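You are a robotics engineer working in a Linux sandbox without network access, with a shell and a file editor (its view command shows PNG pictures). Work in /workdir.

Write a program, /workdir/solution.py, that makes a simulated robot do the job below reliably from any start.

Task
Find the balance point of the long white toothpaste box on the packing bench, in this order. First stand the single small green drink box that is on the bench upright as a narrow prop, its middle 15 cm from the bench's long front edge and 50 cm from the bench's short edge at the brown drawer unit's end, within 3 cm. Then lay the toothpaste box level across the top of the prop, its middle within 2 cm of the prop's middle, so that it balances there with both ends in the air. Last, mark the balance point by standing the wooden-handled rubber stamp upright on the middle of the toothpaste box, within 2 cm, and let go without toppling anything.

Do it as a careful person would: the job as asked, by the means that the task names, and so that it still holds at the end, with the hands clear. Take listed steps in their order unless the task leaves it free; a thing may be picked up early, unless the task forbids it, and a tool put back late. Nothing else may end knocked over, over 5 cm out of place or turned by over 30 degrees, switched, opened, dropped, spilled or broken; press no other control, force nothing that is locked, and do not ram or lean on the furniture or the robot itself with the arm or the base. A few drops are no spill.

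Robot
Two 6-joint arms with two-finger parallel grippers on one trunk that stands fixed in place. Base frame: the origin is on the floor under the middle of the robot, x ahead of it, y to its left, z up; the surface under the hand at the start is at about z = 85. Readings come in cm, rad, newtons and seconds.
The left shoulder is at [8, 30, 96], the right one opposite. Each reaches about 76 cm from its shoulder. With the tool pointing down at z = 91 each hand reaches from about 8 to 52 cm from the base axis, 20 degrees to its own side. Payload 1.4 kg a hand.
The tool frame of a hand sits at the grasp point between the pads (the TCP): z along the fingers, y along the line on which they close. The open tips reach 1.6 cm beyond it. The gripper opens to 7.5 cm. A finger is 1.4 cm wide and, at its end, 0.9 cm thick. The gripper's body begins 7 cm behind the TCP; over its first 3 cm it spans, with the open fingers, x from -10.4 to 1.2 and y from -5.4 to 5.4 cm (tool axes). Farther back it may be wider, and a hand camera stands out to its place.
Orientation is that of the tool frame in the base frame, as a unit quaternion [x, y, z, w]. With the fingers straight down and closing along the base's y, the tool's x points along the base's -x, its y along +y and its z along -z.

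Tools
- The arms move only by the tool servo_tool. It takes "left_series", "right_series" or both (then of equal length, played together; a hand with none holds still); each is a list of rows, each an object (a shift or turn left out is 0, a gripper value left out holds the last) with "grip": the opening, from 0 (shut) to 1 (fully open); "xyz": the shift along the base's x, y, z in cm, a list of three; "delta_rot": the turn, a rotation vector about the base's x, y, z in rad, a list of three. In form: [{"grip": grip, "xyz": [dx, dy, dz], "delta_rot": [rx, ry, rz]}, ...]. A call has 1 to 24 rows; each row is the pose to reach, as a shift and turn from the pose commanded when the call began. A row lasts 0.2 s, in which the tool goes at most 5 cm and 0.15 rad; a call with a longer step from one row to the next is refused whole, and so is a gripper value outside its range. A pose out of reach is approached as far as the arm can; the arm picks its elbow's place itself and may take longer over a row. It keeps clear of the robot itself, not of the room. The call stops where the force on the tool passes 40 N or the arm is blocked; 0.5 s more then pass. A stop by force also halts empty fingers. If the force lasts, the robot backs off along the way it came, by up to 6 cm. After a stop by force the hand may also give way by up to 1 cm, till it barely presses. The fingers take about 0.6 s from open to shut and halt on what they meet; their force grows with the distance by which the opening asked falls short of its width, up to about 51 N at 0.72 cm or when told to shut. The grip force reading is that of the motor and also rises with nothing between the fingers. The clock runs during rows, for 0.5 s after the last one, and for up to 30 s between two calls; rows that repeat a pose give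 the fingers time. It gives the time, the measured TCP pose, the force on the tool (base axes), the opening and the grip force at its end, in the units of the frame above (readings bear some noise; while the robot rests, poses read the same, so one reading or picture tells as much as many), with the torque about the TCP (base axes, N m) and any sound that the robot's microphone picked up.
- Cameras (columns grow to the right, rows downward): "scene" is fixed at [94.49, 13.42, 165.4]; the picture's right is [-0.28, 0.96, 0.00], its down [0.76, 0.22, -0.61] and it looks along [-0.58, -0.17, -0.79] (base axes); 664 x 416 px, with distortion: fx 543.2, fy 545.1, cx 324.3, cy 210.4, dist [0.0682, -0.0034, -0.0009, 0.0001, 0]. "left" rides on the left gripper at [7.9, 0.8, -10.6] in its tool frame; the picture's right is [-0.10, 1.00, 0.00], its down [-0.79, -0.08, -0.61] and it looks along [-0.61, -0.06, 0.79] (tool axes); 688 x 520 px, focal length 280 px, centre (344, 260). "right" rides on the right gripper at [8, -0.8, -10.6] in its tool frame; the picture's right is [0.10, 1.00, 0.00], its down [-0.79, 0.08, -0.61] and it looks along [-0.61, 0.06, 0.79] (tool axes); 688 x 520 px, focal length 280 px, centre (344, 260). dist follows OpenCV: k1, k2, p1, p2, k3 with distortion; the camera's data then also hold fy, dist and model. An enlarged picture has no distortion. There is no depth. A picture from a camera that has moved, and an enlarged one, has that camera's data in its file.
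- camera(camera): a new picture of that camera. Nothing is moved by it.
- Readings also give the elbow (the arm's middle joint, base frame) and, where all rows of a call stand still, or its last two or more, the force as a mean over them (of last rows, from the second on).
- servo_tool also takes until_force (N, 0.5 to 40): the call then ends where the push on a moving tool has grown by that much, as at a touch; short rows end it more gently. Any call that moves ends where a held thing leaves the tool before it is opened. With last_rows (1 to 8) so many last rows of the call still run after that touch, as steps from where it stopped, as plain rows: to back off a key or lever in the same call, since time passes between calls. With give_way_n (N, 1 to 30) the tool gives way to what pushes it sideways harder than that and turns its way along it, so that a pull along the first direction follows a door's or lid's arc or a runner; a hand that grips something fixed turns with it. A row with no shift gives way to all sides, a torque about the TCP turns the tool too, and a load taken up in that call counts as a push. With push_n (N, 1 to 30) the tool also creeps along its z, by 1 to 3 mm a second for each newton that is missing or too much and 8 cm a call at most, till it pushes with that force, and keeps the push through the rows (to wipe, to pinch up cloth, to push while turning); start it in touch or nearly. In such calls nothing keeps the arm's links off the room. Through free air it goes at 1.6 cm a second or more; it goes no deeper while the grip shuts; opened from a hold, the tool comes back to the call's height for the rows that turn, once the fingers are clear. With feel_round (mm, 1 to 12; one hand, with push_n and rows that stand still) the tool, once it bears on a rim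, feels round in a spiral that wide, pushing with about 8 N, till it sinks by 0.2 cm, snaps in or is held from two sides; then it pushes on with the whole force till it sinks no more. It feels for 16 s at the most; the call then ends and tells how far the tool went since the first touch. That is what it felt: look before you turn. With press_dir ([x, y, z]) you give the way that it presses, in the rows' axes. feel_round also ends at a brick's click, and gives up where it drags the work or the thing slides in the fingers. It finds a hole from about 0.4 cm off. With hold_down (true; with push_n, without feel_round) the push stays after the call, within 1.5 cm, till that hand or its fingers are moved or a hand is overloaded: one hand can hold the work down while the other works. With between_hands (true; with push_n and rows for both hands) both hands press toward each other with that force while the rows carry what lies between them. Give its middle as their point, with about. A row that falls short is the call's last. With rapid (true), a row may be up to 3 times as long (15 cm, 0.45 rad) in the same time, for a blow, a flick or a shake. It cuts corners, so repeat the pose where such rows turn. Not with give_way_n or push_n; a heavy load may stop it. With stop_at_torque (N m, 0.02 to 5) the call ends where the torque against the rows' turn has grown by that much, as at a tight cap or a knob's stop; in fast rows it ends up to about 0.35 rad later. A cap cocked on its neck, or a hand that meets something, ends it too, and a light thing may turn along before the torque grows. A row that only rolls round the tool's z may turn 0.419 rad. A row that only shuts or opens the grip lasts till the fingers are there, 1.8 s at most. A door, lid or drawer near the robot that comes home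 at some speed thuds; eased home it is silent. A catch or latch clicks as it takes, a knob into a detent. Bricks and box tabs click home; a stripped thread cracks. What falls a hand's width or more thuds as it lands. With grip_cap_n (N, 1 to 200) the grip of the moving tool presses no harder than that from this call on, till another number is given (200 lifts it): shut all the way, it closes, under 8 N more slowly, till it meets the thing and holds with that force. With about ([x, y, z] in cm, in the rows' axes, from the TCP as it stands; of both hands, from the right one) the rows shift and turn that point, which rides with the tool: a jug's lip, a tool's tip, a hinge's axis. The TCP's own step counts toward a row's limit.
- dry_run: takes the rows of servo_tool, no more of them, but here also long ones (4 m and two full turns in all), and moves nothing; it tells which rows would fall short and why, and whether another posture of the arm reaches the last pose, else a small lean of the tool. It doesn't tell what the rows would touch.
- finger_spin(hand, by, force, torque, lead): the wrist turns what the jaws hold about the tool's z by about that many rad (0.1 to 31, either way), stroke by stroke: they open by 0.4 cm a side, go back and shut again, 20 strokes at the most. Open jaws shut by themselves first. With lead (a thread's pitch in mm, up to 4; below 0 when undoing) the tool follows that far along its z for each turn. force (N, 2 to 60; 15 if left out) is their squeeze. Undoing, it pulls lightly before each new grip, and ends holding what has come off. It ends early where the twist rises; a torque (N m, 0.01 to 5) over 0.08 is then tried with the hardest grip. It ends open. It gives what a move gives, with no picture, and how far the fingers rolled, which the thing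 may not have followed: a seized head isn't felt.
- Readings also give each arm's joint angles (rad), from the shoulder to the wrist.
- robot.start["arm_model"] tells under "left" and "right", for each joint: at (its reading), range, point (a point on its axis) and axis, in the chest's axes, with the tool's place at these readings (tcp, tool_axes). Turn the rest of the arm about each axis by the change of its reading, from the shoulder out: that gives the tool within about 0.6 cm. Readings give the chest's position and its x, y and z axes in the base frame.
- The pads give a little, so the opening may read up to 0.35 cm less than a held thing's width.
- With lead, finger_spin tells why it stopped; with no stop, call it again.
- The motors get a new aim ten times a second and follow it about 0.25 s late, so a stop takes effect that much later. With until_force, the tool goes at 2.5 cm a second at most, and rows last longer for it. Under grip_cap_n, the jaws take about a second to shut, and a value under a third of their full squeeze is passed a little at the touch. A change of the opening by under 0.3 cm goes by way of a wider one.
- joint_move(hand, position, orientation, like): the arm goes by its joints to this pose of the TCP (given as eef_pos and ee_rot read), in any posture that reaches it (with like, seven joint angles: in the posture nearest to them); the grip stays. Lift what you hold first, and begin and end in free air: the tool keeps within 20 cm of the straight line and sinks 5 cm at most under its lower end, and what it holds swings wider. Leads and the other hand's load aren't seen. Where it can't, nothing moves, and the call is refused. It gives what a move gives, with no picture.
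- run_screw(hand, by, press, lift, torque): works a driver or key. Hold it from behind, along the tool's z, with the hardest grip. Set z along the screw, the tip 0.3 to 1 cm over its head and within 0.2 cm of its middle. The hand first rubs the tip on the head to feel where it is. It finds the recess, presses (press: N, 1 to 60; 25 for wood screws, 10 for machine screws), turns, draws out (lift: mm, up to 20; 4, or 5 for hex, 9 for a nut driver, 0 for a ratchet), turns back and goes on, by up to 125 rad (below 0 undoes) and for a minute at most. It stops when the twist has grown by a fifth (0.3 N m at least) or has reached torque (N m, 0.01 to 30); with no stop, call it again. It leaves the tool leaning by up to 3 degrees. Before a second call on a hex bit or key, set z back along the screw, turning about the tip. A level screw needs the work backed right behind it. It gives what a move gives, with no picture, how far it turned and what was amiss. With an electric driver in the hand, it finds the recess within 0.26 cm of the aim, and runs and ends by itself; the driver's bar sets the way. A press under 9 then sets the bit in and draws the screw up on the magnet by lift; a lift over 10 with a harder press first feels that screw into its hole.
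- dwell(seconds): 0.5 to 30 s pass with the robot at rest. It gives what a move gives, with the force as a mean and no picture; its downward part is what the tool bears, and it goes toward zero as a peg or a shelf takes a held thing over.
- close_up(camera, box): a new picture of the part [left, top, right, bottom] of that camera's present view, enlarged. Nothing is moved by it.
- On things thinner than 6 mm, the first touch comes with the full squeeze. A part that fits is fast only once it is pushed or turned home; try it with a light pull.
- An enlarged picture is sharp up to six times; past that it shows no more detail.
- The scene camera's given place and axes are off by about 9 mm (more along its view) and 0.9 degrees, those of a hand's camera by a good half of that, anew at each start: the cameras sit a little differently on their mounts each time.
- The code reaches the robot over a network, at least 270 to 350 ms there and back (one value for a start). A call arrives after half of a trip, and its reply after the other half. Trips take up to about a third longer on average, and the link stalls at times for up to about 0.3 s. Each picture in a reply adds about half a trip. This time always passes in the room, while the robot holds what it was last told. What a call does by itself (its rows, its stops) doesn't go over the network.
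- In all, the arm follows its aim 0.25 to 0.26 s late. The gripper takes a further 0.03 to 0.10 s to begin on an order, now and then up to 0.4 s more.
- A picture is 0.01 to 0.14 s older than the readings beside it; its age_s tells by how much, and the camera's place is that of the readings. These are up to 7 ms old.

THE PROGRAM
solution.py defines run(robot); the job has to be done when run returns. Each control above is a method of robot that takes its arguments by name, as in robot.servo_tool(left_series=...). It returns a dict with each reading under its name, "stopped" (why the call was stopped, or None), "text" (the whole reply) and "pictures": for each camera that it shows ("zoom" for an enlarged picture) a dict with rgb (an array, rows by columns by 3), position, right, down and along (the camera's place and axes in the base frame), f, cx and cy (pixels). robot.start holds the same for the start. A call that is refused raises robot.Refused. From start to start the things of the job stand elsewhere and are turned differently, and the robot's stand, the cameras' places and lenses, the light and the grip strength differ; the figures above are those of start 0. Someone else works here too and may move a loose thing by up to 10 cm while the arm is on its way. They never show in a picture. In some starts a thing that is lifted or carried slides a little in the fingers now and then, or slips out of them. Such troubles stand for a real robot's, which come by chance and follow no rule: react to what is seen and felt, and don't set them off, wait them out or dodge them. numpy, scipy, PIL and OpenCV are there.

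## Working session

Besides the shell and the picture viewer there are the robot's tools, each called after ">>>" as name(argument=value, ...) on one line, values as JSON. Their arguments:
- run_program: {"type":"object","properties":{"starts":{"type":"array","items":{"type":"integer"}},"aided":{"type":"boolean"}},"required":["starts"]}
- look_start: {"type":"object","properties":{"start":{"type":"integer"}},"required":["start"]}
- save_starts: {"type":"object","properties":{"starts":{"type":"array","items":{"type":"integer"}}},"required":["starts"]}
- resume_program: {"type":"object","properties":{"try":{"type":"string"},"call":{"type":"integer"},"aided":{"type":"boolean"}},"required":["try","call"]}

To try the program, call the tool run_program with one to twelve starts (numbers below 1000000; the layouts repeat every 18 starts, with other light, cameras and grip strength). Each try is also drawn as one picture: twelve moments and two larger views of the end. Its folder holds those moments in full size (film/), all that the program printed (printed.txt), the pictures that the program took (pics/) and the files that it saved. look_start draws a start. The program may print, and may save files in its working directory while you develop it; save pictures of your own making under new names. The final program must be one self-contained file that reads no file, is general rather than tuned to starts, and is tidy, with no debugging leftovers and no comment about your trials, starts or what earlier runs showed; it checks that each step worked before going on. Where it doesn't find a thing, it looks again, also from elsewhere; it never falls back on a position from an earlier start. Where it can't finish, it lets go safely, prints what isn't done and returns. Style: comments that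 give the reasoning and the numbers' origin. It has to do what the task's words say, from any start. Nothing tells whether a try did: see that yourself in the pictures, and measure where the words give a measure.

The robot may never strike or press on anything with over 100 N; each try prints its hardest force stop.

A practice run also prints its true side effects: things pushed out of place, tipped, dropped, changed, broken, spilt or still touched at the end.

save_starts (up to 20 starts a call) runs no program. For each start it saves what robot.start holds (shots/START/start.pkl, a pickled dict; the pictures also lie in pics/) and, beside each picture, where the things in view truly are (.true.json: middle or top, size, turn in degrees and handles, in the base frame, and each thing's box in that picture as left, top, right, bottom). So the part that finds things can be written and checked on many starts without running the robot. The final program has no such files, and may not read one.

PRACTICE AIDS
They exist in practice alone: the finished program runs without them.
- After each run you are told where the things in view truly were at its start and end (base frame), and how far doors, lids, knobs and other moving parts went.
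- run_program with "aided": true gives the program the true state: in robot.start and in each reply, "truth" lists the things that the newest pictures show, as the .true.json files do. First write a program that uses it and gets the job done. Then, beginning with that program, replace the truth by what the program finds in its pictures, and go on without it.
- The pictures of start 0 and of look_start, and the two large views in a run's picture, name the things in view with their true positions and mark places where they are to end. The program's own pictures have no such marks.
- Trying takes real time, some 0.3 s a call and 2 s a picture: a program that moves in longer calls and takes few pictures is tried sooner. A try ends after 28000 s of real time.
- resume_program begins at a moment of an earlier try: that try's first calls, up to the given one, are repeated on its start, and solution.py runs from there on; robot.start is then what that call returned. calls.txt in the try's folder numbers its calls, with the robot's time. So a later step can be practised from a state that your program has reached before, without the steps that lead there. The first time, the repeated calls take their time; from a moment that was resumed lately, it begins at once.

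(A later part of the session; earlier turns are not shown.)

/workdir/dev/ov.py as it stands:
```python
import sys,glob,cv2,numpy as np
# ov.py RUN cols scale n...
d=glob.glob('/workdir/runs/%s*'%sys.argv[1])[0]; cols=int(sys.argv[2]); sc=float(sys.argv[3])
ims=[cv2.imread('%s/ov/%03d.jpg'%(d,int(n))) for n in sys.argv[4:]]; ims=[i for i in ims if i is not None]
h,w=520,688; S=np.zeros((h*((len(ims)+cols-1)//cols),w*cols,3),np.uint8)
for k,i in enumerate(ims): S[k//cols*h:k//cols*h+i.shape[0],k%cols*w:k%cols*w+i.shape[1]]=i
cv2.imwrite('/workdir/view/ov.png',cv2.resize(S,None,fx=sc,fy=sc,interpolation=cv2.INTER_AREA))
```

```bash
cd /workdir; grep -nE "PLAN|SETBACK|picked|slid|MISSING|FAILED|TEXT|held" runs/017_start203/trace.txt | cut -c1-170 | head -24; echo; grep -nE "PLAN|SETBACK|picked|slid|MISSING|FAILED|TEXT|held|relocate tooth" runs/017_start205/trace.txt | cut -c1-170 | sed -n 8,45p
```

```text
16:[ 13  14s]   relocate pink box FAILED
17:[ 13  14s]   relocate pink box FAILED
24:[ 21  55s] PLAN drink box right cost 1.6 tilt 45 to [44.71  3.66 85.  ]
39:[ 44  86s]   held (54.8 -2.2 91.4 y58 l4.3) r0.90 l0.82 s0.85 grasp [4.13 0.14 3.19]
40:[ 44  86s]   slid 3.21
43:[ 48  97s] SETBACK the drink box slid in the fingers
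51:[ 58 111s] PLAN drink box right cost 1.6 tilt 55 to [45.55  3.81 85.  ]
62:[ 77 139s]   held (54.1 -3.3 91.9 y58 l5.5) r0.91 l0.84 s0.83 grasp [5.21 0.07 2.09]
63:[ 77 139s]   slid 2.68
65:[ 81 149s]    TEXT ["right hand out of reach, approached as far as the arm can: row 1 (row 1: the arm can't take that pose from this posture; short by 0.0 cm and 0.07 
67:[ 83 153s] SETBACK the drink box slid in the fingers
75:[ 93 168s] PLAN drink box right cost 1.6 tilt 45 to [45.65  3.8  85.  ]
89:[115 198s]   held (53.9 -3.4 94.1 y58 l0.8) r0.92 l0.87 s0.87 grasp [2.29 0.   1.86]
90:[115 198s]   slid 0.04
91:[115 198s] picked width 3.45
93:[119 204s]   held (45.8 3.8 94.5 y45 l0.5) r0.92 l0.88 s0.84 grasp [ 2.31 -0.01  1.87]
95:[123 209s]   held (45.7 3.7 93.7 y43 l0.4) r0.91 l0.84 s0.87 grasp [ 2.33 -0.04  1.85]
98:[128 215s]   held (45.6 3.6 92.2 y43 l0.4) r0.91 l0.85 s0.87 grasp [ 2.38 -0.05  1.84]
101:[136 224s]   held (45.7 3.9 91.3 y44 l0.4) r0.91 l0.86 s0.87 grasp [ 2.43 -0.06  1.81]
108:[142 242s] PLAN toothpaste box left cost 3.5 tilt 45 to [45.72  3.92 97.53]
122:[164 276s]   held (50.7 22.1 90.4 y-62 l0.5) l0.72 r0.80 s0.80 grasp [ 0.04 -0.07  0.39]
123:[164 276s]   slid 0.22
124:[164 276s] picked width 4.08
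127:[170 294s]   held (44.7 4.2 104.3 y14 l1.8) l0.73 r0.85 s0.83 grasp [-0.02  0.02  0.36]

42:[ 48 100s]   held (50.0 -1.6 95.1 y124 l1.5) r0.86 l0.82 s0.85 grasp [ 2.2  -0.01  1.4 ]
44:[ 52 104s]   held (49.9 -1.5 94.1 y123 l0.9) r0.86 l0.83 s0.85 grasp [ 2.2  -0.01  1.4 ]
47:[ 58 111s]   held (49.8 -1.4 92.0 y121 l0.2) r0.85 l0.84 s0.86 grasp [ 2.22 -0.08  1.37]
49:[ 62 116s]   held (50.5 -1.6 92.4 y126 l0.4) r0.86 l0.81 s0.87 grasp [ 2.21 -0.02  1.4 ]
52:[ 70 125s]   held (50.4 -1.8 91.2 y120 l0.4) r0.85 l0.86 s0.85 grasp [ 2.19 -0.07  1.37]
59:[ 77 142s] PLAN toothpaste box left cost 2.1 tilt 45 to [50.42 -1.74 97.5 ]
61:[ 81 151s]   relocate toothpaste box (51.2 16.9 86.9 y173 l0.2) l0.93 r0.88 s0.91
64:[ 85 157s]   relocate toothpaste box FAILED
65:[ 85 157s] SETBACK the toothpaste box is not where it was
66:[ 97 157s]   relocate toothpaste box (56.7 24.5 86.9 y172 l0.0) l0.88 r0.88 s0.93
73:[ 99 208s] PLAN toothpaste box left cost 2.0 tilt 45 to [50.17 -1.41 97.5 ]
75:[103 216s]   relocate toothpaste box (56.8 24.5 86.9 y172 l0.1) l0.95 r0.86 s0.92
78:[107 222s]   relocate toothpaste box (56.8 24.5 86.9 y172 l0.1) l0.90 r0.88 s0.92
81:[112 228s]   relocate toothpaste box (56.8 24.6 86.9 y172 l0.1) l0.76 r0.86 s0.96
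84:[118 239s]   held (56.7 24.3 88.0 y173 l1.3) l0.90 r0.86 s0.89 grasp [ 2.38 -0.09  2.3 ]
85:[118 239s]   slid 2.19
88:[125 254s] SETBACK the toothpaste box slid in the fingers
89:[137 254s]   relocate toothpaste box (56.9 24.3 86.8 y172 l0.1) l0.92 r0.88 s0.93
96:[138 299s] PLAN toothpaste box left cost 1.9 tilt 45 to [50.19 -1.33 97.5 ]
98:[142 308s]   relocate toothpaste box (56.8 24.4 86.8 y172 l0.1) l0.95 r0.86 s0.94
101:[146 314s]   relocate toothpaste box (56.8 24.4 86.9 y172 l0.1) l0.90 r0.88 s0.93
104:[151 321s]   relocate toothpaste box (56.8 24.4 86.9 y172 l0.1) l0.78 r0.86 s0.96
107:[156 328s]   relocate toothpaste box (56.8 24.4 86.9 y172 l0.1) l0.78 r0.86 s0.96
110:[162 338s]   held (56.7 24.3 90.3 y173 l0.5) l0.70 r0.85 s0.82 grasp [ 0.17 -0.05  0.43]
111:[162 338s]   slid 0.11
112:[162 338s] picked width 4.11
116:[170 358s]   held (50.2 -0.8 103.5 y128 l0.5) l0.76 r0.85 s0.88 grasp [ 0.53 -0.1   0.42]
118:[177 368s]   held (50.4 -1.4 102.0 y128 l0.4) l0.75 r0.88 s0.87 grasp [ 0.5  -0.12  0.35]
121:[182 374s]   held (50.2 -1.2 100.2 y128 l0.3) l0.82 r0.88 s0.88 grasp [ 0.51 -0.1   0.37]
124:[189 383s]   held (50.1 -1.4 99.4 y128 l0.5) l0.82 r0.88 s0.87 grasp [ 0.52 -0.1   0.36]
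131:[195 400s] PLAN stamp right cost 0.6 tilt 55 to [ 49.95  -1.37 101.35]
141:[218 441s]   held (42.9 -24.8 92.3 y81 l1.0) r0.86 l0.73 s0.73 grasp [1.7  0.1  1.59]
142:[218 441s]   slid 0.45
143:[218 441s] picked width 2.99
146:[223 458s]   held (49.5 -1.4 109.4 y142 l0.7) r0.83 l0.70 s0.79 grasp [1.71 0.06 1.34]
148:[227 467s]   held (50.0 -1.2 108.1 y141 l0.3) r0.89 l0.65 s0.79 grasp [1.72 0.06 1.34]
151:[234 480s]   held (50.0 -1.3 106.1 y140 l0.3) r0.84 l0.67 s0.78 grasp [1.73 0.08 1.43]
154:[241 492s]   held (50.0 -1.3 105.2 y141 l0.5) r0.84 l0.66 s0.78 grasp [1.72 0.07 1.43]
```

View /workdir/runs/017_start203/film.png

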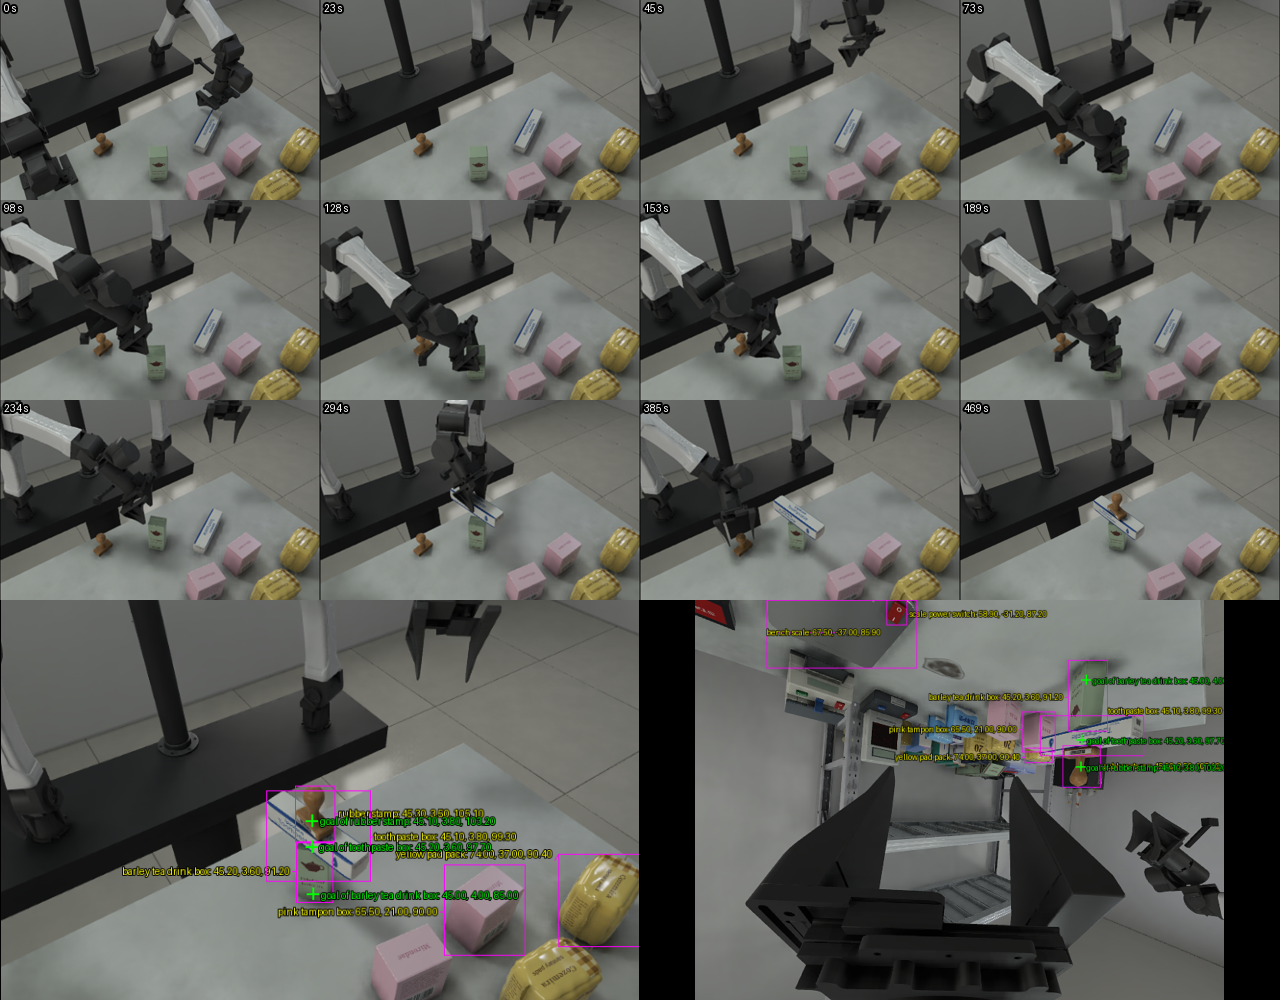

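>>> run_program(starts=[206,207,208,209,210,211,212,213,214,215,216,217], aided=false)

```text
start 206: the program ran to its end; ended at 378 s after 187 calls; force stops 0; side effects: none; picture: runs/018_start206/film.png
truly, at the start (base frame, cm): barley tea drink box middle [55.5, -6.6, 91.2], turned 22.0 degrees; packing bench top [67.5, -16.0, 85.0], turned -90.0 degrees; toothpaste box middle [53.7, 24.8, 86.9], turned -60.0 degrees; rubber stamp middle [38.0, -2.4, 88.9], turned 1.0 degrees; scale power switch middle [58.9, -26.2, 87.2], turned to -9.0 degrees (shut -9.0, open 9.0); pink tampon box middle [65.5, 26.0, 90.0], turned -87.0 degrees; bench scale middle [67.5, -32.0, 85.9], turned -90.0 degrees; goods-in card middle [65.5, -50.5, 85.0], turned -87.0 degrees; pink tampon box middle [67.0, 10.0, 90.0], turned -99.0 degrees; yellow pad pack middle [74.0, 42.0, 90.4], turned -76.0 degrees; yellow pad pack middle [79.0, 24.0, 90.4], turned -95.0 degrees
truly, at the end (base frame, cm): barley tea drink box middle [45.1, 9.4, 91.2]; packing bench top [67.5, -16.0, 85.0], turned -90.0 degrees; toothpaste box middle [45.0, 9.5, 99.3], turned 15.0 degrees; rubber stamp middle [44.9, 9.6, 105.1], turned -28.0 degrees; scale power switch middle [58.9, -26.2, 87.2], turned to -9.0 degrees (shut -9.0, open 9.0); pink tampon box middle [65.5, 26.0, 90.0], turned -87.0 degrees; bench scale middle [67.5, -32.0, 85.9], turned -90.0 degrees; yellow pad pack middle [74.0, 42.0, 90.4], turned -76.0 degrees
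truly, parts that move: scale power switch turns from -9 (shut) to 9 (open) degrees: -9 at the start, -9 to -9 on the way, -9 at the end; bench scale tare button slides from 0 (shut) to 2 (open) mm: -0 at the start, -0 to -0 on the way, -0 at the end; printer power switch turns from -9 (shut) to 9 (open) degrees: -9 at the start, -9 to -9 on the way, -9 at the end; reader power switch turns from -9 (shut) to 9 (open) degrees: -9 at the start, -9 to -9 on the way, -9 at the end; reader clear key slides from 0 (shut) to 3 (open) mm: -0 at the start, -0 to -0 on the way, -0 at the end; printer lid latch slides from 0 (shut) to 7 (open) mm: -0 at the start, -0 to -0 on the way, -0 at the end
Done: the toothpaste box balances on the prop, and the stamp stands on its middle.
calls 187 cpu 171

start 207: the program ran to its end; ended at 342 s after 188 calls; force stops 0; side effects: none; picture: runs/018_start207/film.png
truly, at the start (base frame, cm): barley tea drink box middle [59.5, -11.0, 91.2], turned -136.0 degrees; packing bench top [72.5, -16.0, 85.0], turned -90.0 degrees; toothpaste box middle [55.4, 23.6, 86.9], turned -137.0 degrees; rubber stamp middle [51.0, -9.9, 88.9], turned -22.0 degrees; pink tampon box middle [70.5, 26.0, 90.0], turned -87.0 degrees; bench scale middle [72.5, -32.0, 85.9], turned -90.0 degrees; goods-in card middle [70.5, -50.5, 85.0], turned -87.0 degrees; pink tampon box middle [72.0, 10.0, 90.0], turned -99.0 degrees; yellow pad pack middle [79.0, 42.0, 90.4], turned -76.0 degrees; yellow pad pack middle [84.0, 24.0, 90.4], turned -95.0 degrees
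truly, at the end (base frame, cm): barley tea drink box middle [50.2, 9.3, 91.2]; packing bench top [72.5, -16.0, 85.0], turned -90.0 degrees; toothpaste box middle [50.3, 9.6, 99.3], turned 149.0 degrees; rubber stamp middle [50.3, 9.4, 105.1], turned -37.0 degrees; bench scale tare button middle [63.9, -37.5, 86.9], slid to -0.0 (shut 0.0, open 0.2); scale power switch middle [63.9, -26.2, 87.2], turned to -9.0 degrees (shut -9.0, open 9.0); pink tampon box middle [70.5, 26.0, 90.0], turned -87.0 degrees; bench scale middle [72.5, -32.0, 85.9], turned -90.0 degrees
truly, parts that move: scale power switch turns from -9 (shut) to 9 (open) degrees: -9 at the start, -9 to -9 on the way, -9 at the end; bench scale tare button slides from 0 (shut) to 2 (open) mm: -0 at the start, -0 to -0 on the way, -0 at the end; printer power switch turns from -9 (shut) to 9 (open) degrees: -9 at the start, -9 to -9 on the way, -9 at the end; print key slides from 0 (shut) to 3 (open) mm: -0 at the start, -0 to -0 on the way, -0 at the end; reader clear key slides from 0 (shut) to 3 (open) mm: -0 at the start, -0 to -0 on the way, -0 at the end; printer lid latch slides from 0 (shut) to 7 (open) mm: -0 at the start, -0 to -0 on the way, -0 at the end; reader power switch turns from -9 (shut) to 9 (open) degrees: -9 at the start, -9 to -9 on the way, -9 at the end
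Done: the toothpaste box balances on the prop, and the stamp stands on its middle.
calls 188 cpu 140

start 208: the program ran to its end; ended at 348 s after 173 calls; force stops 0; side effects: none; picture: runs/018_start208/film.png
truly, at the start (base frame, cm): barley tea drink box middle [52.7, 3.2, 91.2], turned -6.0 degrees; packing bench top [67.5, -16.0, 85.0], turned -90.0 degrees; toothpaste box middle [46.3, 24.9, 86.9], turned 45.0 degrees; rubber stamp middle [41.8, -10.0, 88.9], turned 116.0 degrees; scale power switch middle [58.9, -26.2, 87.2], turned to -9.0 degrees (shut -9.0, open 9.0); pink tampon box middle [65.5, 26.0, 90.0], turned -87.0 degrees; bench scale middle [67.5, -32.0, 85.9], turned -90.0 degrees; goods-in card middle [65.5, -50.5, 85.0], turned -87.0 degrees; pink tampon box middle [67.0, 10.0, 90.0], turned -99.0 degrees; yellow pad pack middle [74.0, 42.0, 90.4], turned -76.0 degrees; yellow pad pack middle [79.0, 24.0, 90.4], turned -95.0 degrees
truly, at the end (base frame, cm): barley tea drink box middle [45.1, 8.7, 91.2]; packing bench top [67.5, -16.0, 85.0], turned -90.0 degrees; toothpaste box middle [44.9, 8.6, 99.3], turned -31.0 degrees; rubber stamp middle [44.8, 8.7, 105.1], turned 161.0 degrees; bench scale tare button middle [58.9, -37.5, 86.9], slid to -0.0 (shut 0.0, open 0.2); scale power switch middle [58.9, -26.2, 87.2], turned to -9.0 degrees (shut -9.0, open 9.0); pink tampon box middle [65.5, 26.0, 90.0], turned -87.0 degrees; bench scale middle [67.5, -32.0, 85.9], turned -90.0 degrees; goods-in card middle [65.5, -50.5, 85.0], turned -87.0 degrees; yellow pad pack middle [74.0, 42.0, 90.4], turned -76.0 degrees
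truly, parts that move: scale power switch turns from -9 (shut) to 9 (open) degrees: -9 at the start, -9 to -9 on the way, -9 at the end; bench scale tare button slides from 0 (shut) to 2 (open) mm: -0 at the start, -0 to -0 on the way, -0 at the end; reader power switch turns from -9 (shut) to 9 (open) degrees: -9 at the start, -9 to -9 on the way, -9 at the end; reader clear key slides from 0 (shut) to 3 (open) mm: -0 at the start, -0 to -0 on the way, -0 at the end
Done: the toothpaste box balances on the prop, and the stamp stands on its middle.
calls 173 cpu 156

start 209: the program ran to its end; ended at 357 s after 176 calls; force stops 0; side effects: none; picture: runs/018_start209/film.png
truly, at the start (base frame, cm): barley tea drink box middle [53.7, -11.8, 91.2], turned -118.0 degrees; toothpaste box middle [50.1, 17.2, 86.9], turned 176.0 degrees; rubber stamp middle [33.2, -14.8, 88.9], turned 140.0 degrees; pink tampon box middle [65.5, 21.0, 90.0], turned -87.0 degrees; yellow pad pack middle [74.0, 37.0, 90.4], turned -76.0 degrees; goods-in card middle [65.5, -55.5, 85.0], turned -87.0 degrees; pink tampon box middle [67.0, 5.0, 90.0], turned -99.0 degrees; yellow pad pack middle [79.0, 19.0, 90.4], turned -95.0 degrees
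truly, at the end (base frame, cm): barley tea drink box middle [45.3, 4.0, 91.2]; packing bench top [67.5, -21.0, 85.0], turned -90.0 degrees; toothpaste box middle [45.2, 3.7, 99.3], turned 176.0 degrees; rubber stamp middle [45.3, 3.6, 105.1], turned -174.0 degrees; scale power switch middle [58.9, -31.2, 87.2], turned to -9.0 degrees (shut -9.0, open 9.0); bench scale tare button middle [58.9, -42.5, 86.9], slid to -0.0 (shut 0.0, open 0.2); pink tampon box middle [65.5, 21.0, 90.0], turned -87.0 degrees; bench scale middle [67.5, -37.0, 85.9], turned -90.0 degrees; yellow pad pack middle [74.0, 37.0, 90.4], turned -76.0 degrees; goods-in card middle [65.5, -55.5, 85.0], turned -87.0 degrees
truly, parts that move: scale power switch turns from -9 (shut) to 9 (open) degrees: -9 at the start, -9 to -9 on the way, -9 at the end; bench scale tare button slides from 0 (shut) to 2 (open) mm: -0 at the start, -0 to -0 on the way, -0 at the end; printer power switch turns from -9 (shut) to 9 (open) degrees: -9 at the start, -9 to -9 on the way, -9 at the end; reader power switch turns from -9 (shut) to 9 (open) degrees: -9 at the start, -9 to -9 on the way, -9 at the end; reader clear key slides from 0 (shut) to 3 (open) mm: -0 at the start, -0 to -0 on the way, -0 at the end; printer lid latch slides from 0 (shut) to 7 (open) mm: -0 at the start, -0 to -0 on the way, -0 at the end; print key slides from 0 (shut) to 3 (open) mm: -0 at the start, -0 to -0 on the way, -0 at the end
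Done: the toothpaste box balances on the prop, and the stamp stands on its middle.
calls 176 cpu 165

start 210: the program ran to its end; ended at 362 s after 196 calls; force stops 0; side effects: none; picture: runs/018_start210/film.png
truly, at the start (base frame, cm): barley tea drink box middle [59.9, -10.2, 91.2], turned -177.0 degrees; packing bench top [72.5, -26.0, 85.0], turned -90.0 degrees; toothpaste box middle [52.5, 13.5, 86.9], turned 120.0 degrees; rubber stamp middle [37.7, -15.7, 88.9], turned 60.0 degrees; scale power switch middle [63.9, -36.2, 87.2], turned to -9.0 degrees (shut -9.0, open 9.0); bench scale tare button middle [63.9, -47.5, 86.9], slid to -0.0 (shut 0.0, open 0.2); pink tampon box middle [70.5, 16.0, 90.0], turned -87.0 degrees; bench scale middle [72.5, -42.0, 85.9], turned -90.0 degrees; yellow pad pack middle [79.0, 32.0, 90.4], turned -76.0 degrees; goods-in card middle [70.5, -60.5, 85.0], turned -87.0 degrees; pink tampon box middle [72.0, 0.0, 90.0], turned -99.0 degrees
truly, at the end (base frame, cm): barley tea drink box middle [50.1, -0.9, 91.2]; packing bench top [72.5, -26.0, 85.0], turned -90.0 degrees; toothpaste box middle [50.1, -0.7, 99.3], turned 180.0 degrees; rubber stamp middle [50.0, -0.8, 105.1], turned 1.0 degrees; scale power switch middle [63.9, -36.2, 87.2], turned to -9.0 degrees (shut -9.0, open 9.0); bench scale tare button middle [63.9, -47.5, 86.9], slid to -0.0 (shut 0.0, open 0.2); bench scale middle [72.5, -42.0, 85.9], turned -90.0 degrees
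truly, parts that move: scale power switch turns from -9 (shut) to 9 (open) degrees: -9 at the start, -9 to -9 on the way, -9 at the end; bench scale tare button slides from 0 (shut) to 2 (open) mm: -0 at the start, -0 to -0 on the way, -0 at the end; reader power switch turns from -9 (shut) to 9 (open) degrees: -9 at the start, -9 to -9 on the way, -9 at the end; reader clear key slides from 0 (shut) to 3 (open) mm: -0 at the start, -0 to -0 on the way, -0 at the end; printer power switch turns from -9 (shut) to 9 (open) degrees: -9 at the start, -9 to -9 on the way, -9 at the end
Done: the toothpaste box balances on the prop, and the stamp stands on its middle.
calls 196 cpu 158

start 211: the program ran to its end; ended at 341 s after 172 calls; force stops 0; side effects: none; picture: runs/018_start211/film.png
truly, at the start (base frame, cm): barley tea drink box middle [55.9, 2.1, 91.2], turned -156.0 degrees; packing bench top [67.5, -16.0, 85.0], turned -90.0 degrees; toothpaste box middle [50.7, 26.8, 86.9], turned -154.0 degrees; rubber stamp middle [35.1, -1.5, 88.9], turned -48.0 degrees; scale power switch middle [58.9, -26.2, 87.2], turned to -9.0 degrees (shut -9.0, open 9.0); bench scale tare button middle [58.9, -37.5, 86.9], slid to -0.0 (shut 0.0, open 0.2); bench scale middle [67.5, -32.0, 85.9], turned -90.0 degrees; goods-in card middle [65.5, -50.5, 85.0], turned -87.0 degrees; pink tampon box middle [65.5, 26.0, 90.0], turned -87.0 degrees; pink tampon box middle [67.0, 10.0, 90.0], turned -99.0 degrees
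truly, at the end (base frame, cm): barley tea drink box middle [45.1, 9.2, 91.2]; packing bench top [67.5, -16.0, 85.0], turned -90.0 degrees; toothpaste box middle [45.1, 9.2, 99.3], turned 116.0 degrees; rubber stamp middle [45.2, 9.0, 105.1], turned -62.0 degrees; bench scale tare button middle [58.9, -37.5, 86.9], slid to -0.0 (shut 0.0, open 0.2); scale power switch middle [58.9, -26.2, 87.2], turned to -9.0 degrees (shut -9.0, open 9.0); pink tampon box middle [65.5, 26.0, 90.0], turned -87.0 degrees; bench scale middle [67.5, -32.0, 85.9], turned -90.0 degrees; goods-in card middle [65.5, -50.5, 85.0], turned -87.0 degrees; yellow pad pack middle [74.0, 42.0, 90.4], turned -76.0 degrees
truly, parts that move: scale power switch turns from -9 (shut) to 9 (open) degrees: -9 at the start, -9 to -9 on the way, -9 at the end; bench scale tare button slides from 0 (shut) to 2 (open) mm: -0 at the start, -0 to -0 on the way, -0 at the end; reader power switch turns from -9 (shut) to 9 (open) degrees: -9 at the start, -9 to -9 on the way, -9 at the end; reader clear key slides from 0 (shut) to 3 (open) mm: -0 at the start, -0 to -0 on the way, -0 at the end
Done: the toothpaste box balances on the prop, and the stamp stands on its middle.
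calls 172 cpu 157

start 212: the program ran to its end; ended at 376 s after 195 calls; force stops 0; side effects: none; picture: runs/018_start212/film.png
truly, at the start (base frame, cm): barley tea drink box middle [54.4, 4.3, 91.2], turned 97.0 degrees; packing bench top [67.5, -16.0, 85.0], turned -90.0 degrees; toothpaste box middle [47.5, 26.4, 86.9], turned -71.0 degrees; rubber stamp middle [41.2, -2.2, 88.9], turned -151.0 degrees; scale power switch middle [58.9, -26.2, 87.2], turned to -9.0 degrees (shut -9.0, open 9.0); bench scale middle [67.5, -32.0, 85.9], turned -90.0 degrees; goods-in card middle [65.5, -50.5, 85.0], turned -87.0 degrees; pink tampon box middle [65.5, 26.0, 90.0], turned -87.0 degrees; pink tampon box middle [67.0, 10.0, 90.0], turned -99.0 degrees
truly, at the end (base frame, cm): barley tea drink box middle [45.2, 8.9, 91.2]; packing bench top [67.5, -16.0, 85.0], turned -90.0 degrees; toothpaste box middle [45.2, 8.8, 99.3], turned 3.0 degrees; rubber stamp middle [45.3, 9.0, 105.1], turned 179.0 degrees; scale power switch middle [58.9, -26.2, 87.2], turned to -9.0 degrees (shut -9.0, open 9.0); pink tampon box middle [65.5, 26.0, 90.0], turned -87.0 degrees; bench scale middle [67.5, -32.0, 85.9], turned -90.0 degrees; goods-in card middle [65.5, -50.5, 85.0], turned -87.0 degrees; yellow pad pack middle [74.0, 42.0, 90.4], turned -76.0 degrees
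truly, parts that move: scale power switch turns from -9 (shut) to 9 (open) degrees: -9 at the start, -9 to -9 on the way, -9 at the end; bench scale tare button slides from 0 (shut) to 2 (open) mm: -0 at the start, -0 to -0 on the way, -0 at the end; reader power switch turns from -9 (shut) to 9 (open) degrees: -9 at the start, -9 to -9 on the way, -9 at the end; reader clear key slides from 0 (shut) to 3 (open) mm: -0 at the start, -0 to -0 on the way, -0 at the end
Done: the toothpaste box balances on the prop, and the stamp stands on its middle.
calls 195 cpu 166

start 213: the program ran to its end; ended at 622 s after 298 calls; force stops 0; side effects: none; picture: runs/018_start213/film.png
truly, at the start (base frame, cm): barley tea drink box middle [52.5, -4.4, 91.2], turned -137.0 degrees; toothpaste box middle [47.5, 12.1, 86.9], turned -140.0 degrees; rubber stamp middle [41.5, -9.5, 88.9], turned -69.0 degrees; bench scale tare button middle [58.9, -47.5, 86.9], slid to -0.0 (shut 0.0, open 0.2); pink tampon box middle [65.5, 16.0, 90.0], turned -87.0 degrees; bench scale middle [67.5, -42.0, 85.9], turned -90.0 degrees; yellow pad pack middle [74.0, 32.0, 90.4], turned -76.0 degrees; goods-in card middle [65.5, -60.5, 85.0], turned -87.0 degrees; pink tampon box middle [67.0, 0.0, 90.0], turned -99.0 degrees; yellow pad pack middle [79.0, 14.0, 90.4], turned -95.0 degrees
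truly, at the end (base frame, cm): barley tea drink box middle [45.2, -0.5, 91.2]; packing bench top [67.5, -26.0, 85.0], turned -90.0 degrees; toothpaste box middle [44.9, -0.4, 99.3], turned 132.0 degrees; rubber stamp middle [45.0, 0.1, 105.1], turned -54.0 degrees; bench scale middle [67.5, -42.0, 85.9], turned -90.0 degrees; pink tampon box middle [65.5, 16.0, 90.0], turned -87.0 degrees; yellow pad pack middle [74.0, 32.0, 90.4], turned -76.0 degrees
truly, parts that move: bench scale tare button slides from 0 (shut) to 2 (open) mm: -0 at the start, -0 to -0 on the way, -0 at the end; scale power switch turns from -9 (shut) to 9 (open) degrees: -9 at the start, -9 to -9 on the way, -9 at the end; reader power switch turns from -9 (shut) to 9 (open) degrees: -9 at the start, -9 to -9 on the way, -9 at the end
Setback: a pose is out of the left arm's reach
Setback: the toothpaste box slipped out of the fingers
Setback: the toothpaste box is not where it was
Done: the toothpaste box balances on the prop, and the stamp stands on its middle.
calls 298 cpu 395

start 214: the program ran to its end; ended at 531 s after 254 calls; force stops 0; side effects: none; picture: runs/018_start214/film.png
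truly, at the start (base frame, cm): barley tea drink box middle [59.8, -5.3, 91.2], turned 125.0 degrees; packing bench top [67.5, -16.0, 85.0], turned -90.0 degrees; toothpaste box middle [51.9, 25.2, 86.9], turned 62.0 degrees; rubber stamp middle [37.1, -2.9, 88.9], turned 10.0 degrees; scale power switch middle [58.9, -26.2, 87.2], turned to -9.0 degrees (shut -9.0, open 9.0); bench scale tare button middle [58.9, -37.5, 86.9], slid to -0.0 (shut 0.0, open 0.2); pink tampon box middle [65.5, 26.0, 90.0], turned -87.0 degrees; bench scale middle [67.5, -32.0, 85.9], turned -90.0 degrees; goods-in card middle [65.5, -50.5, 85.0], turned -87.0 degrees; pink tampon box middle [67.0, 10.0, 90.0], turned -99.0 degrees; yellow pad pack middle [74.0, 42.0, 90.4], turned -76.0 degrees
truly, at the end (base frame, cm): barley tea drink box middle [45.2, 9.0, 91.2]; packing bench top [67.5, -16.0, 85.0], turned -90.0 degrees; toothpaste box middle [45.2, 8.9, 99.3], turned -58.0 degrees; rubber stamp middle [45.5, 9.1, 105.1], turned -34.0 degrees; bench scale tare button middle [58.9, -37.5, 86.9], slid to -0.0 (shut 0.0, open 0.2); scale power switch middle [58.9, -26.2, 87.2], turned to -9.0 degrees (shut -9.0, open 9.0); pink tampon box middle [65.5, 26.0, 90.0], turned -87.0 degrees; bench scale middle [67.5, -32.0, 85.9], turned -90.0 degrees; goods-in card middle [65.5, -50.5, 85.0], turned -87.0 degrees
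truly, parts that move: scale power switch turns from -9 (shut) to 9 (open) degrees: -9 at the start, -9 to -9 on the way, -9 at the end; bench scale tare button slides from 0 (shut) to 2 (open) mm: -0 at the start, -0 to -0 on the way, -0 at the end; printer power switch turns from -9 (shut) to 9 (open) degrees: -9 at the start, -9 to -9 on the way, -9 at the end; reader power switch turns from -9 (shut) to 9 (open) degrees: -9 at the start, -9 to -9 on the way, -9 at the end; reader clear key slides from 0 (shut) to 3 (open) mm: -0 at the start, -0 to -0 on the way, -0 at the end; printer lid latch slides from 0 (shut) to 7 (open) mm: -0 at the start, -0 to -0 on the way, -0 at the end
Setback: the toothpaste box is not where it was
Setback: the toothpaste box is not where it was
Done: the toothpaste box balances on the prop, and the stamp stands on its middle.
calls 254 cpu 249

start 215: the program ran to its end; ended at 445 s after 199 calls; force stops 0; side effects: none; picture: runs/018_start215/film.png
truly, at the start (base frame, cm): barley tea drink box middle [59.2, -19.0, 91.2], turned 105.0 degrees; packing bench top [72.5, -26.0, 85.0], turned -90.0 degrees; toothpaste box middle [54.7, 15.0, 86.9], turned -130.0 degrees; rubber stamp middle [48.4, -12.5, 88.9], turned 148.0 degrees; scale power switch middle [63.9, -36.2, 87.2], turned to -9.0 degrees (shut -9.0, open 9.0); pink tampon box middle [70.5, 16.0, 90.0], turned -87.0 degrees; bench scale middle [72.5, -42.0, 85.9], turned -90.0 degrees; yellow pad pack middle [79.0, 32.0, 90.4], turned -76.0 degrees; goods-in card middle [70.5, -60.5, 85.0], turned -87.0 degrees; pink tampon box middle [72.0, 0.0, 90.0], turned -99.0 degrees
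truly, at the end (base frame, cm): barley tea drink box middle [49.7, -0.9, 91.2]; packing bench top [72.5, -26.0, 85.0], turned -90.0 degrees; toothpaste box middle [49.6, -0.4, 99.3], turned 126.0 degrees; rubber stamp middle [50.1, -1.0, 105.1], turned 136.0 degrees; scale power switch middle [63.9, -36.2, 87.2], turned to -9.0 degrees (shut -9.0, open 9.0); bench scale middle [72.5, -42.0, 85.9], turned -90.0 degrees; pink tampon box middle [70.5, 16.0, 90.0], turned -87.0 degrees
truly, parts that move: scale power switch turns from -9 (shut) to 9 (open) degrees: -9 at the start, -9 to -9 on the way, -9 at the end; bench scale tare button slides from 0 (shut) to 2 (open) mm: -0 at the start, -0 to -0 on the way, -0 at the end; printer power switch turns from -9 (shut) to 9 (open) degrees: -9 at the start, -9 to -9 on the way, -9 at the end; reader power switch turns from -9 (shut) to 9 (open) degrees: -9 at the start, -9 to -9 on the way, -9 at the end; reader clear key slides from 0 (shut) to 3 (open) mm: -0 at the start, -0 to -0 on the way, -0 at the end; printer lid latch slides from 0 (shut) to 7 (open) mm: -0 at the start, -0 to -0 on the way, -0 at the end; print key slides from 0 (shut) to 3 (open) mm: -0 at the start, -0 to -0 on the way, -0 at the end
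Setback: the toothpaste box is not where it was
Done: the toothpaste box balances on the prop, and the stamp stands on its middle.
calls 199 cpu 227

start 216: the program ran to its end; ended at 367 s after 189 calls; force stops 0; side effects: none; picture: runs/018_start216/film.png
truly, at the start (base frame, cm): barley tea drink box middle [61.1, -1.9, 91.2], turned -176.0 degrees; packing bench top [72.5, -26.0, 85.0], turned -90.0 degrees; toothpaste box middle [55.5, 14.1, 86.9], turned 4.0 degrees; rubber stamp middle [50.4, -16.7, 88.9], turned 60.0 degrees; scale power switch middle [63.9, -36.2, 87.2], turned to -9.0 degrees (shut -9.0, open 9.0); bench scale tare button middle [63.9, -47.5, 86.9], slid to -0.0 (shut 0.0, open 0.2); pink tampon box middle [70.5, 16.0, 90.0], turned -87.0 degrees; bench scale middle [72.5, -42.0, 85.9], turned -90.0 degrees; yellow pad pack middle [79.0, 32.0, 90.4], turned -76.0 degrees; goods-in card middle [70.5, -60.5, 85.0], turned -87.0 degrees; pink tampon box middle [72.0, 0.0, 90.0], turned -99.0 degrees
truly, at the end (base frame, cm): barley tea drink box middle [49.8, -0.9, 91.2]; packing bench top [72.5, -26.0, 85.0], turned -90.0 degrees; toothpaste box middle [49.8, -0.8, 99.3], turned -11.0 degrees; rubber stamp middle [49.7, -0.7, 105.1], turned 16.0 degrees; scale power switch middle [63.9, -36.2, 87.2], turned to -9.0 degrees (shut -9.0, open 9.0); bench scale tare button middle [63.9, -47.5, 86.9], slid to -0.0 (shut 0.0, open 0.2); bench scale middle [72.5, -42.0, 85.9], turned -90.0 degrees; pink tampon box middle [70.5, 16.0, 90.0], turned -87.0 degrees
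truly, parts that move: scale power switch turns from -9 (shut) to 9 (open) degrees: -9 at the start, -9 to -9 on the way, -9 at the end; bench scale tare button slides from 0 (shut) to 2 (open) mm: -0 at the start, -0 to -0 on the way, -0 at the end; reader power switch turns from -9 (shut) to 9 (open) degrees: -9 at the start, -9 to -9 on the way, -9 at the end; reader clear key slides from 0 (shut) to 3 (open) mm: -0 at the start, -0 to -0 on the way, -0 at the end
Done: the toothpaste box balances on the prop, and the stamp stands on its middle.
calls 189 cpu 169

start 217: the program ran to its end; ended at 373 s after 201 calls; force stops 0; side effects: toothpaste box tipped; picture: runs/018_start217/film.png
truly, at the start (base frame, cm): barley tea drink box middle [57.1, 2.4, 91.2], turned 43.0 degrees; packing bench top [67.5, -21.0, 85.0], turned -90.0 degrees; toothpaste box middle [52.4, 21.4, 86.9], turned -46.0 degrees; rubber stamp middle [48.4, -15.8, 88.9], turned 4.0 degrees; scale power switch middle [58.9, -31.2, 87.2], turned to -9.0 degrees (shut -9.0, open 9.0); pink tampon box middle [65.5, 21.0, 90.0], turned -87.0 degrees; bench scale middle [67.5, -37.0, 85.9], turned -90.0 degrees; yellow pad pack middle [74.0, 37.0, 90.4], turned -76.0 degrees; goods-in card middle [65.5, -55.5, 85.0], turned -87.0 degrees; pink tampon box middle [67.0, 5.0, 90.0], turned -99.0 degrees; yellow pad pack middle [79.0, 19.0, 90.4], turned -95.0 degrees
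truly, at the end (base frame, cm): barley tea drink box middle [45.2, 4.1, 91.2]; packing bench top [67.5, -21.0, 85.0], turned -90.0 degrees; toothpaste box middle [45.0, 4.8, 99.5], turned -29.0 degrees; rubber stamp middle [45.0, 5.1, 105.5], turned -27.0 degrees; scale power switch middle [58.9, -31.2, 87.2], turned to -9.0 degrees (shut -9.0, open 9.0); pink tampon box middle [65.5, 21.0, 90.0], turned -87.0 degrees; bench scale middle [67.5, -37.0, 85.9], turned -90.0 degrees; yellow pad pack middle [74.0, 37.0, 90.4], turned -76.0 degrees
truly, parts that move: scale power switch turns from -9 (shut) to 9 (open) degrees: -9 at the start, -9 to -9 on the way, -9 at the end; bench scale tare button slides from 0 (shut) to 2 (open) mm: -0 at the start, -0 to -0 on the way, -0 at the end; reader power switch turns from -9 (shut) to 9 (open) degrees: -9 at the start, -9 to -9 on the way, -9 at the end; reader clear key slides from 0 (shut) to 3 (open) mm: -0 at the start, -0 to -0 on the way, -0 at the end
Setback: the toothpaste box is not where it was
Done: the toothpaste box balances on the prop, and the stamp stands on its middle.
calls 201 cpu 163
```

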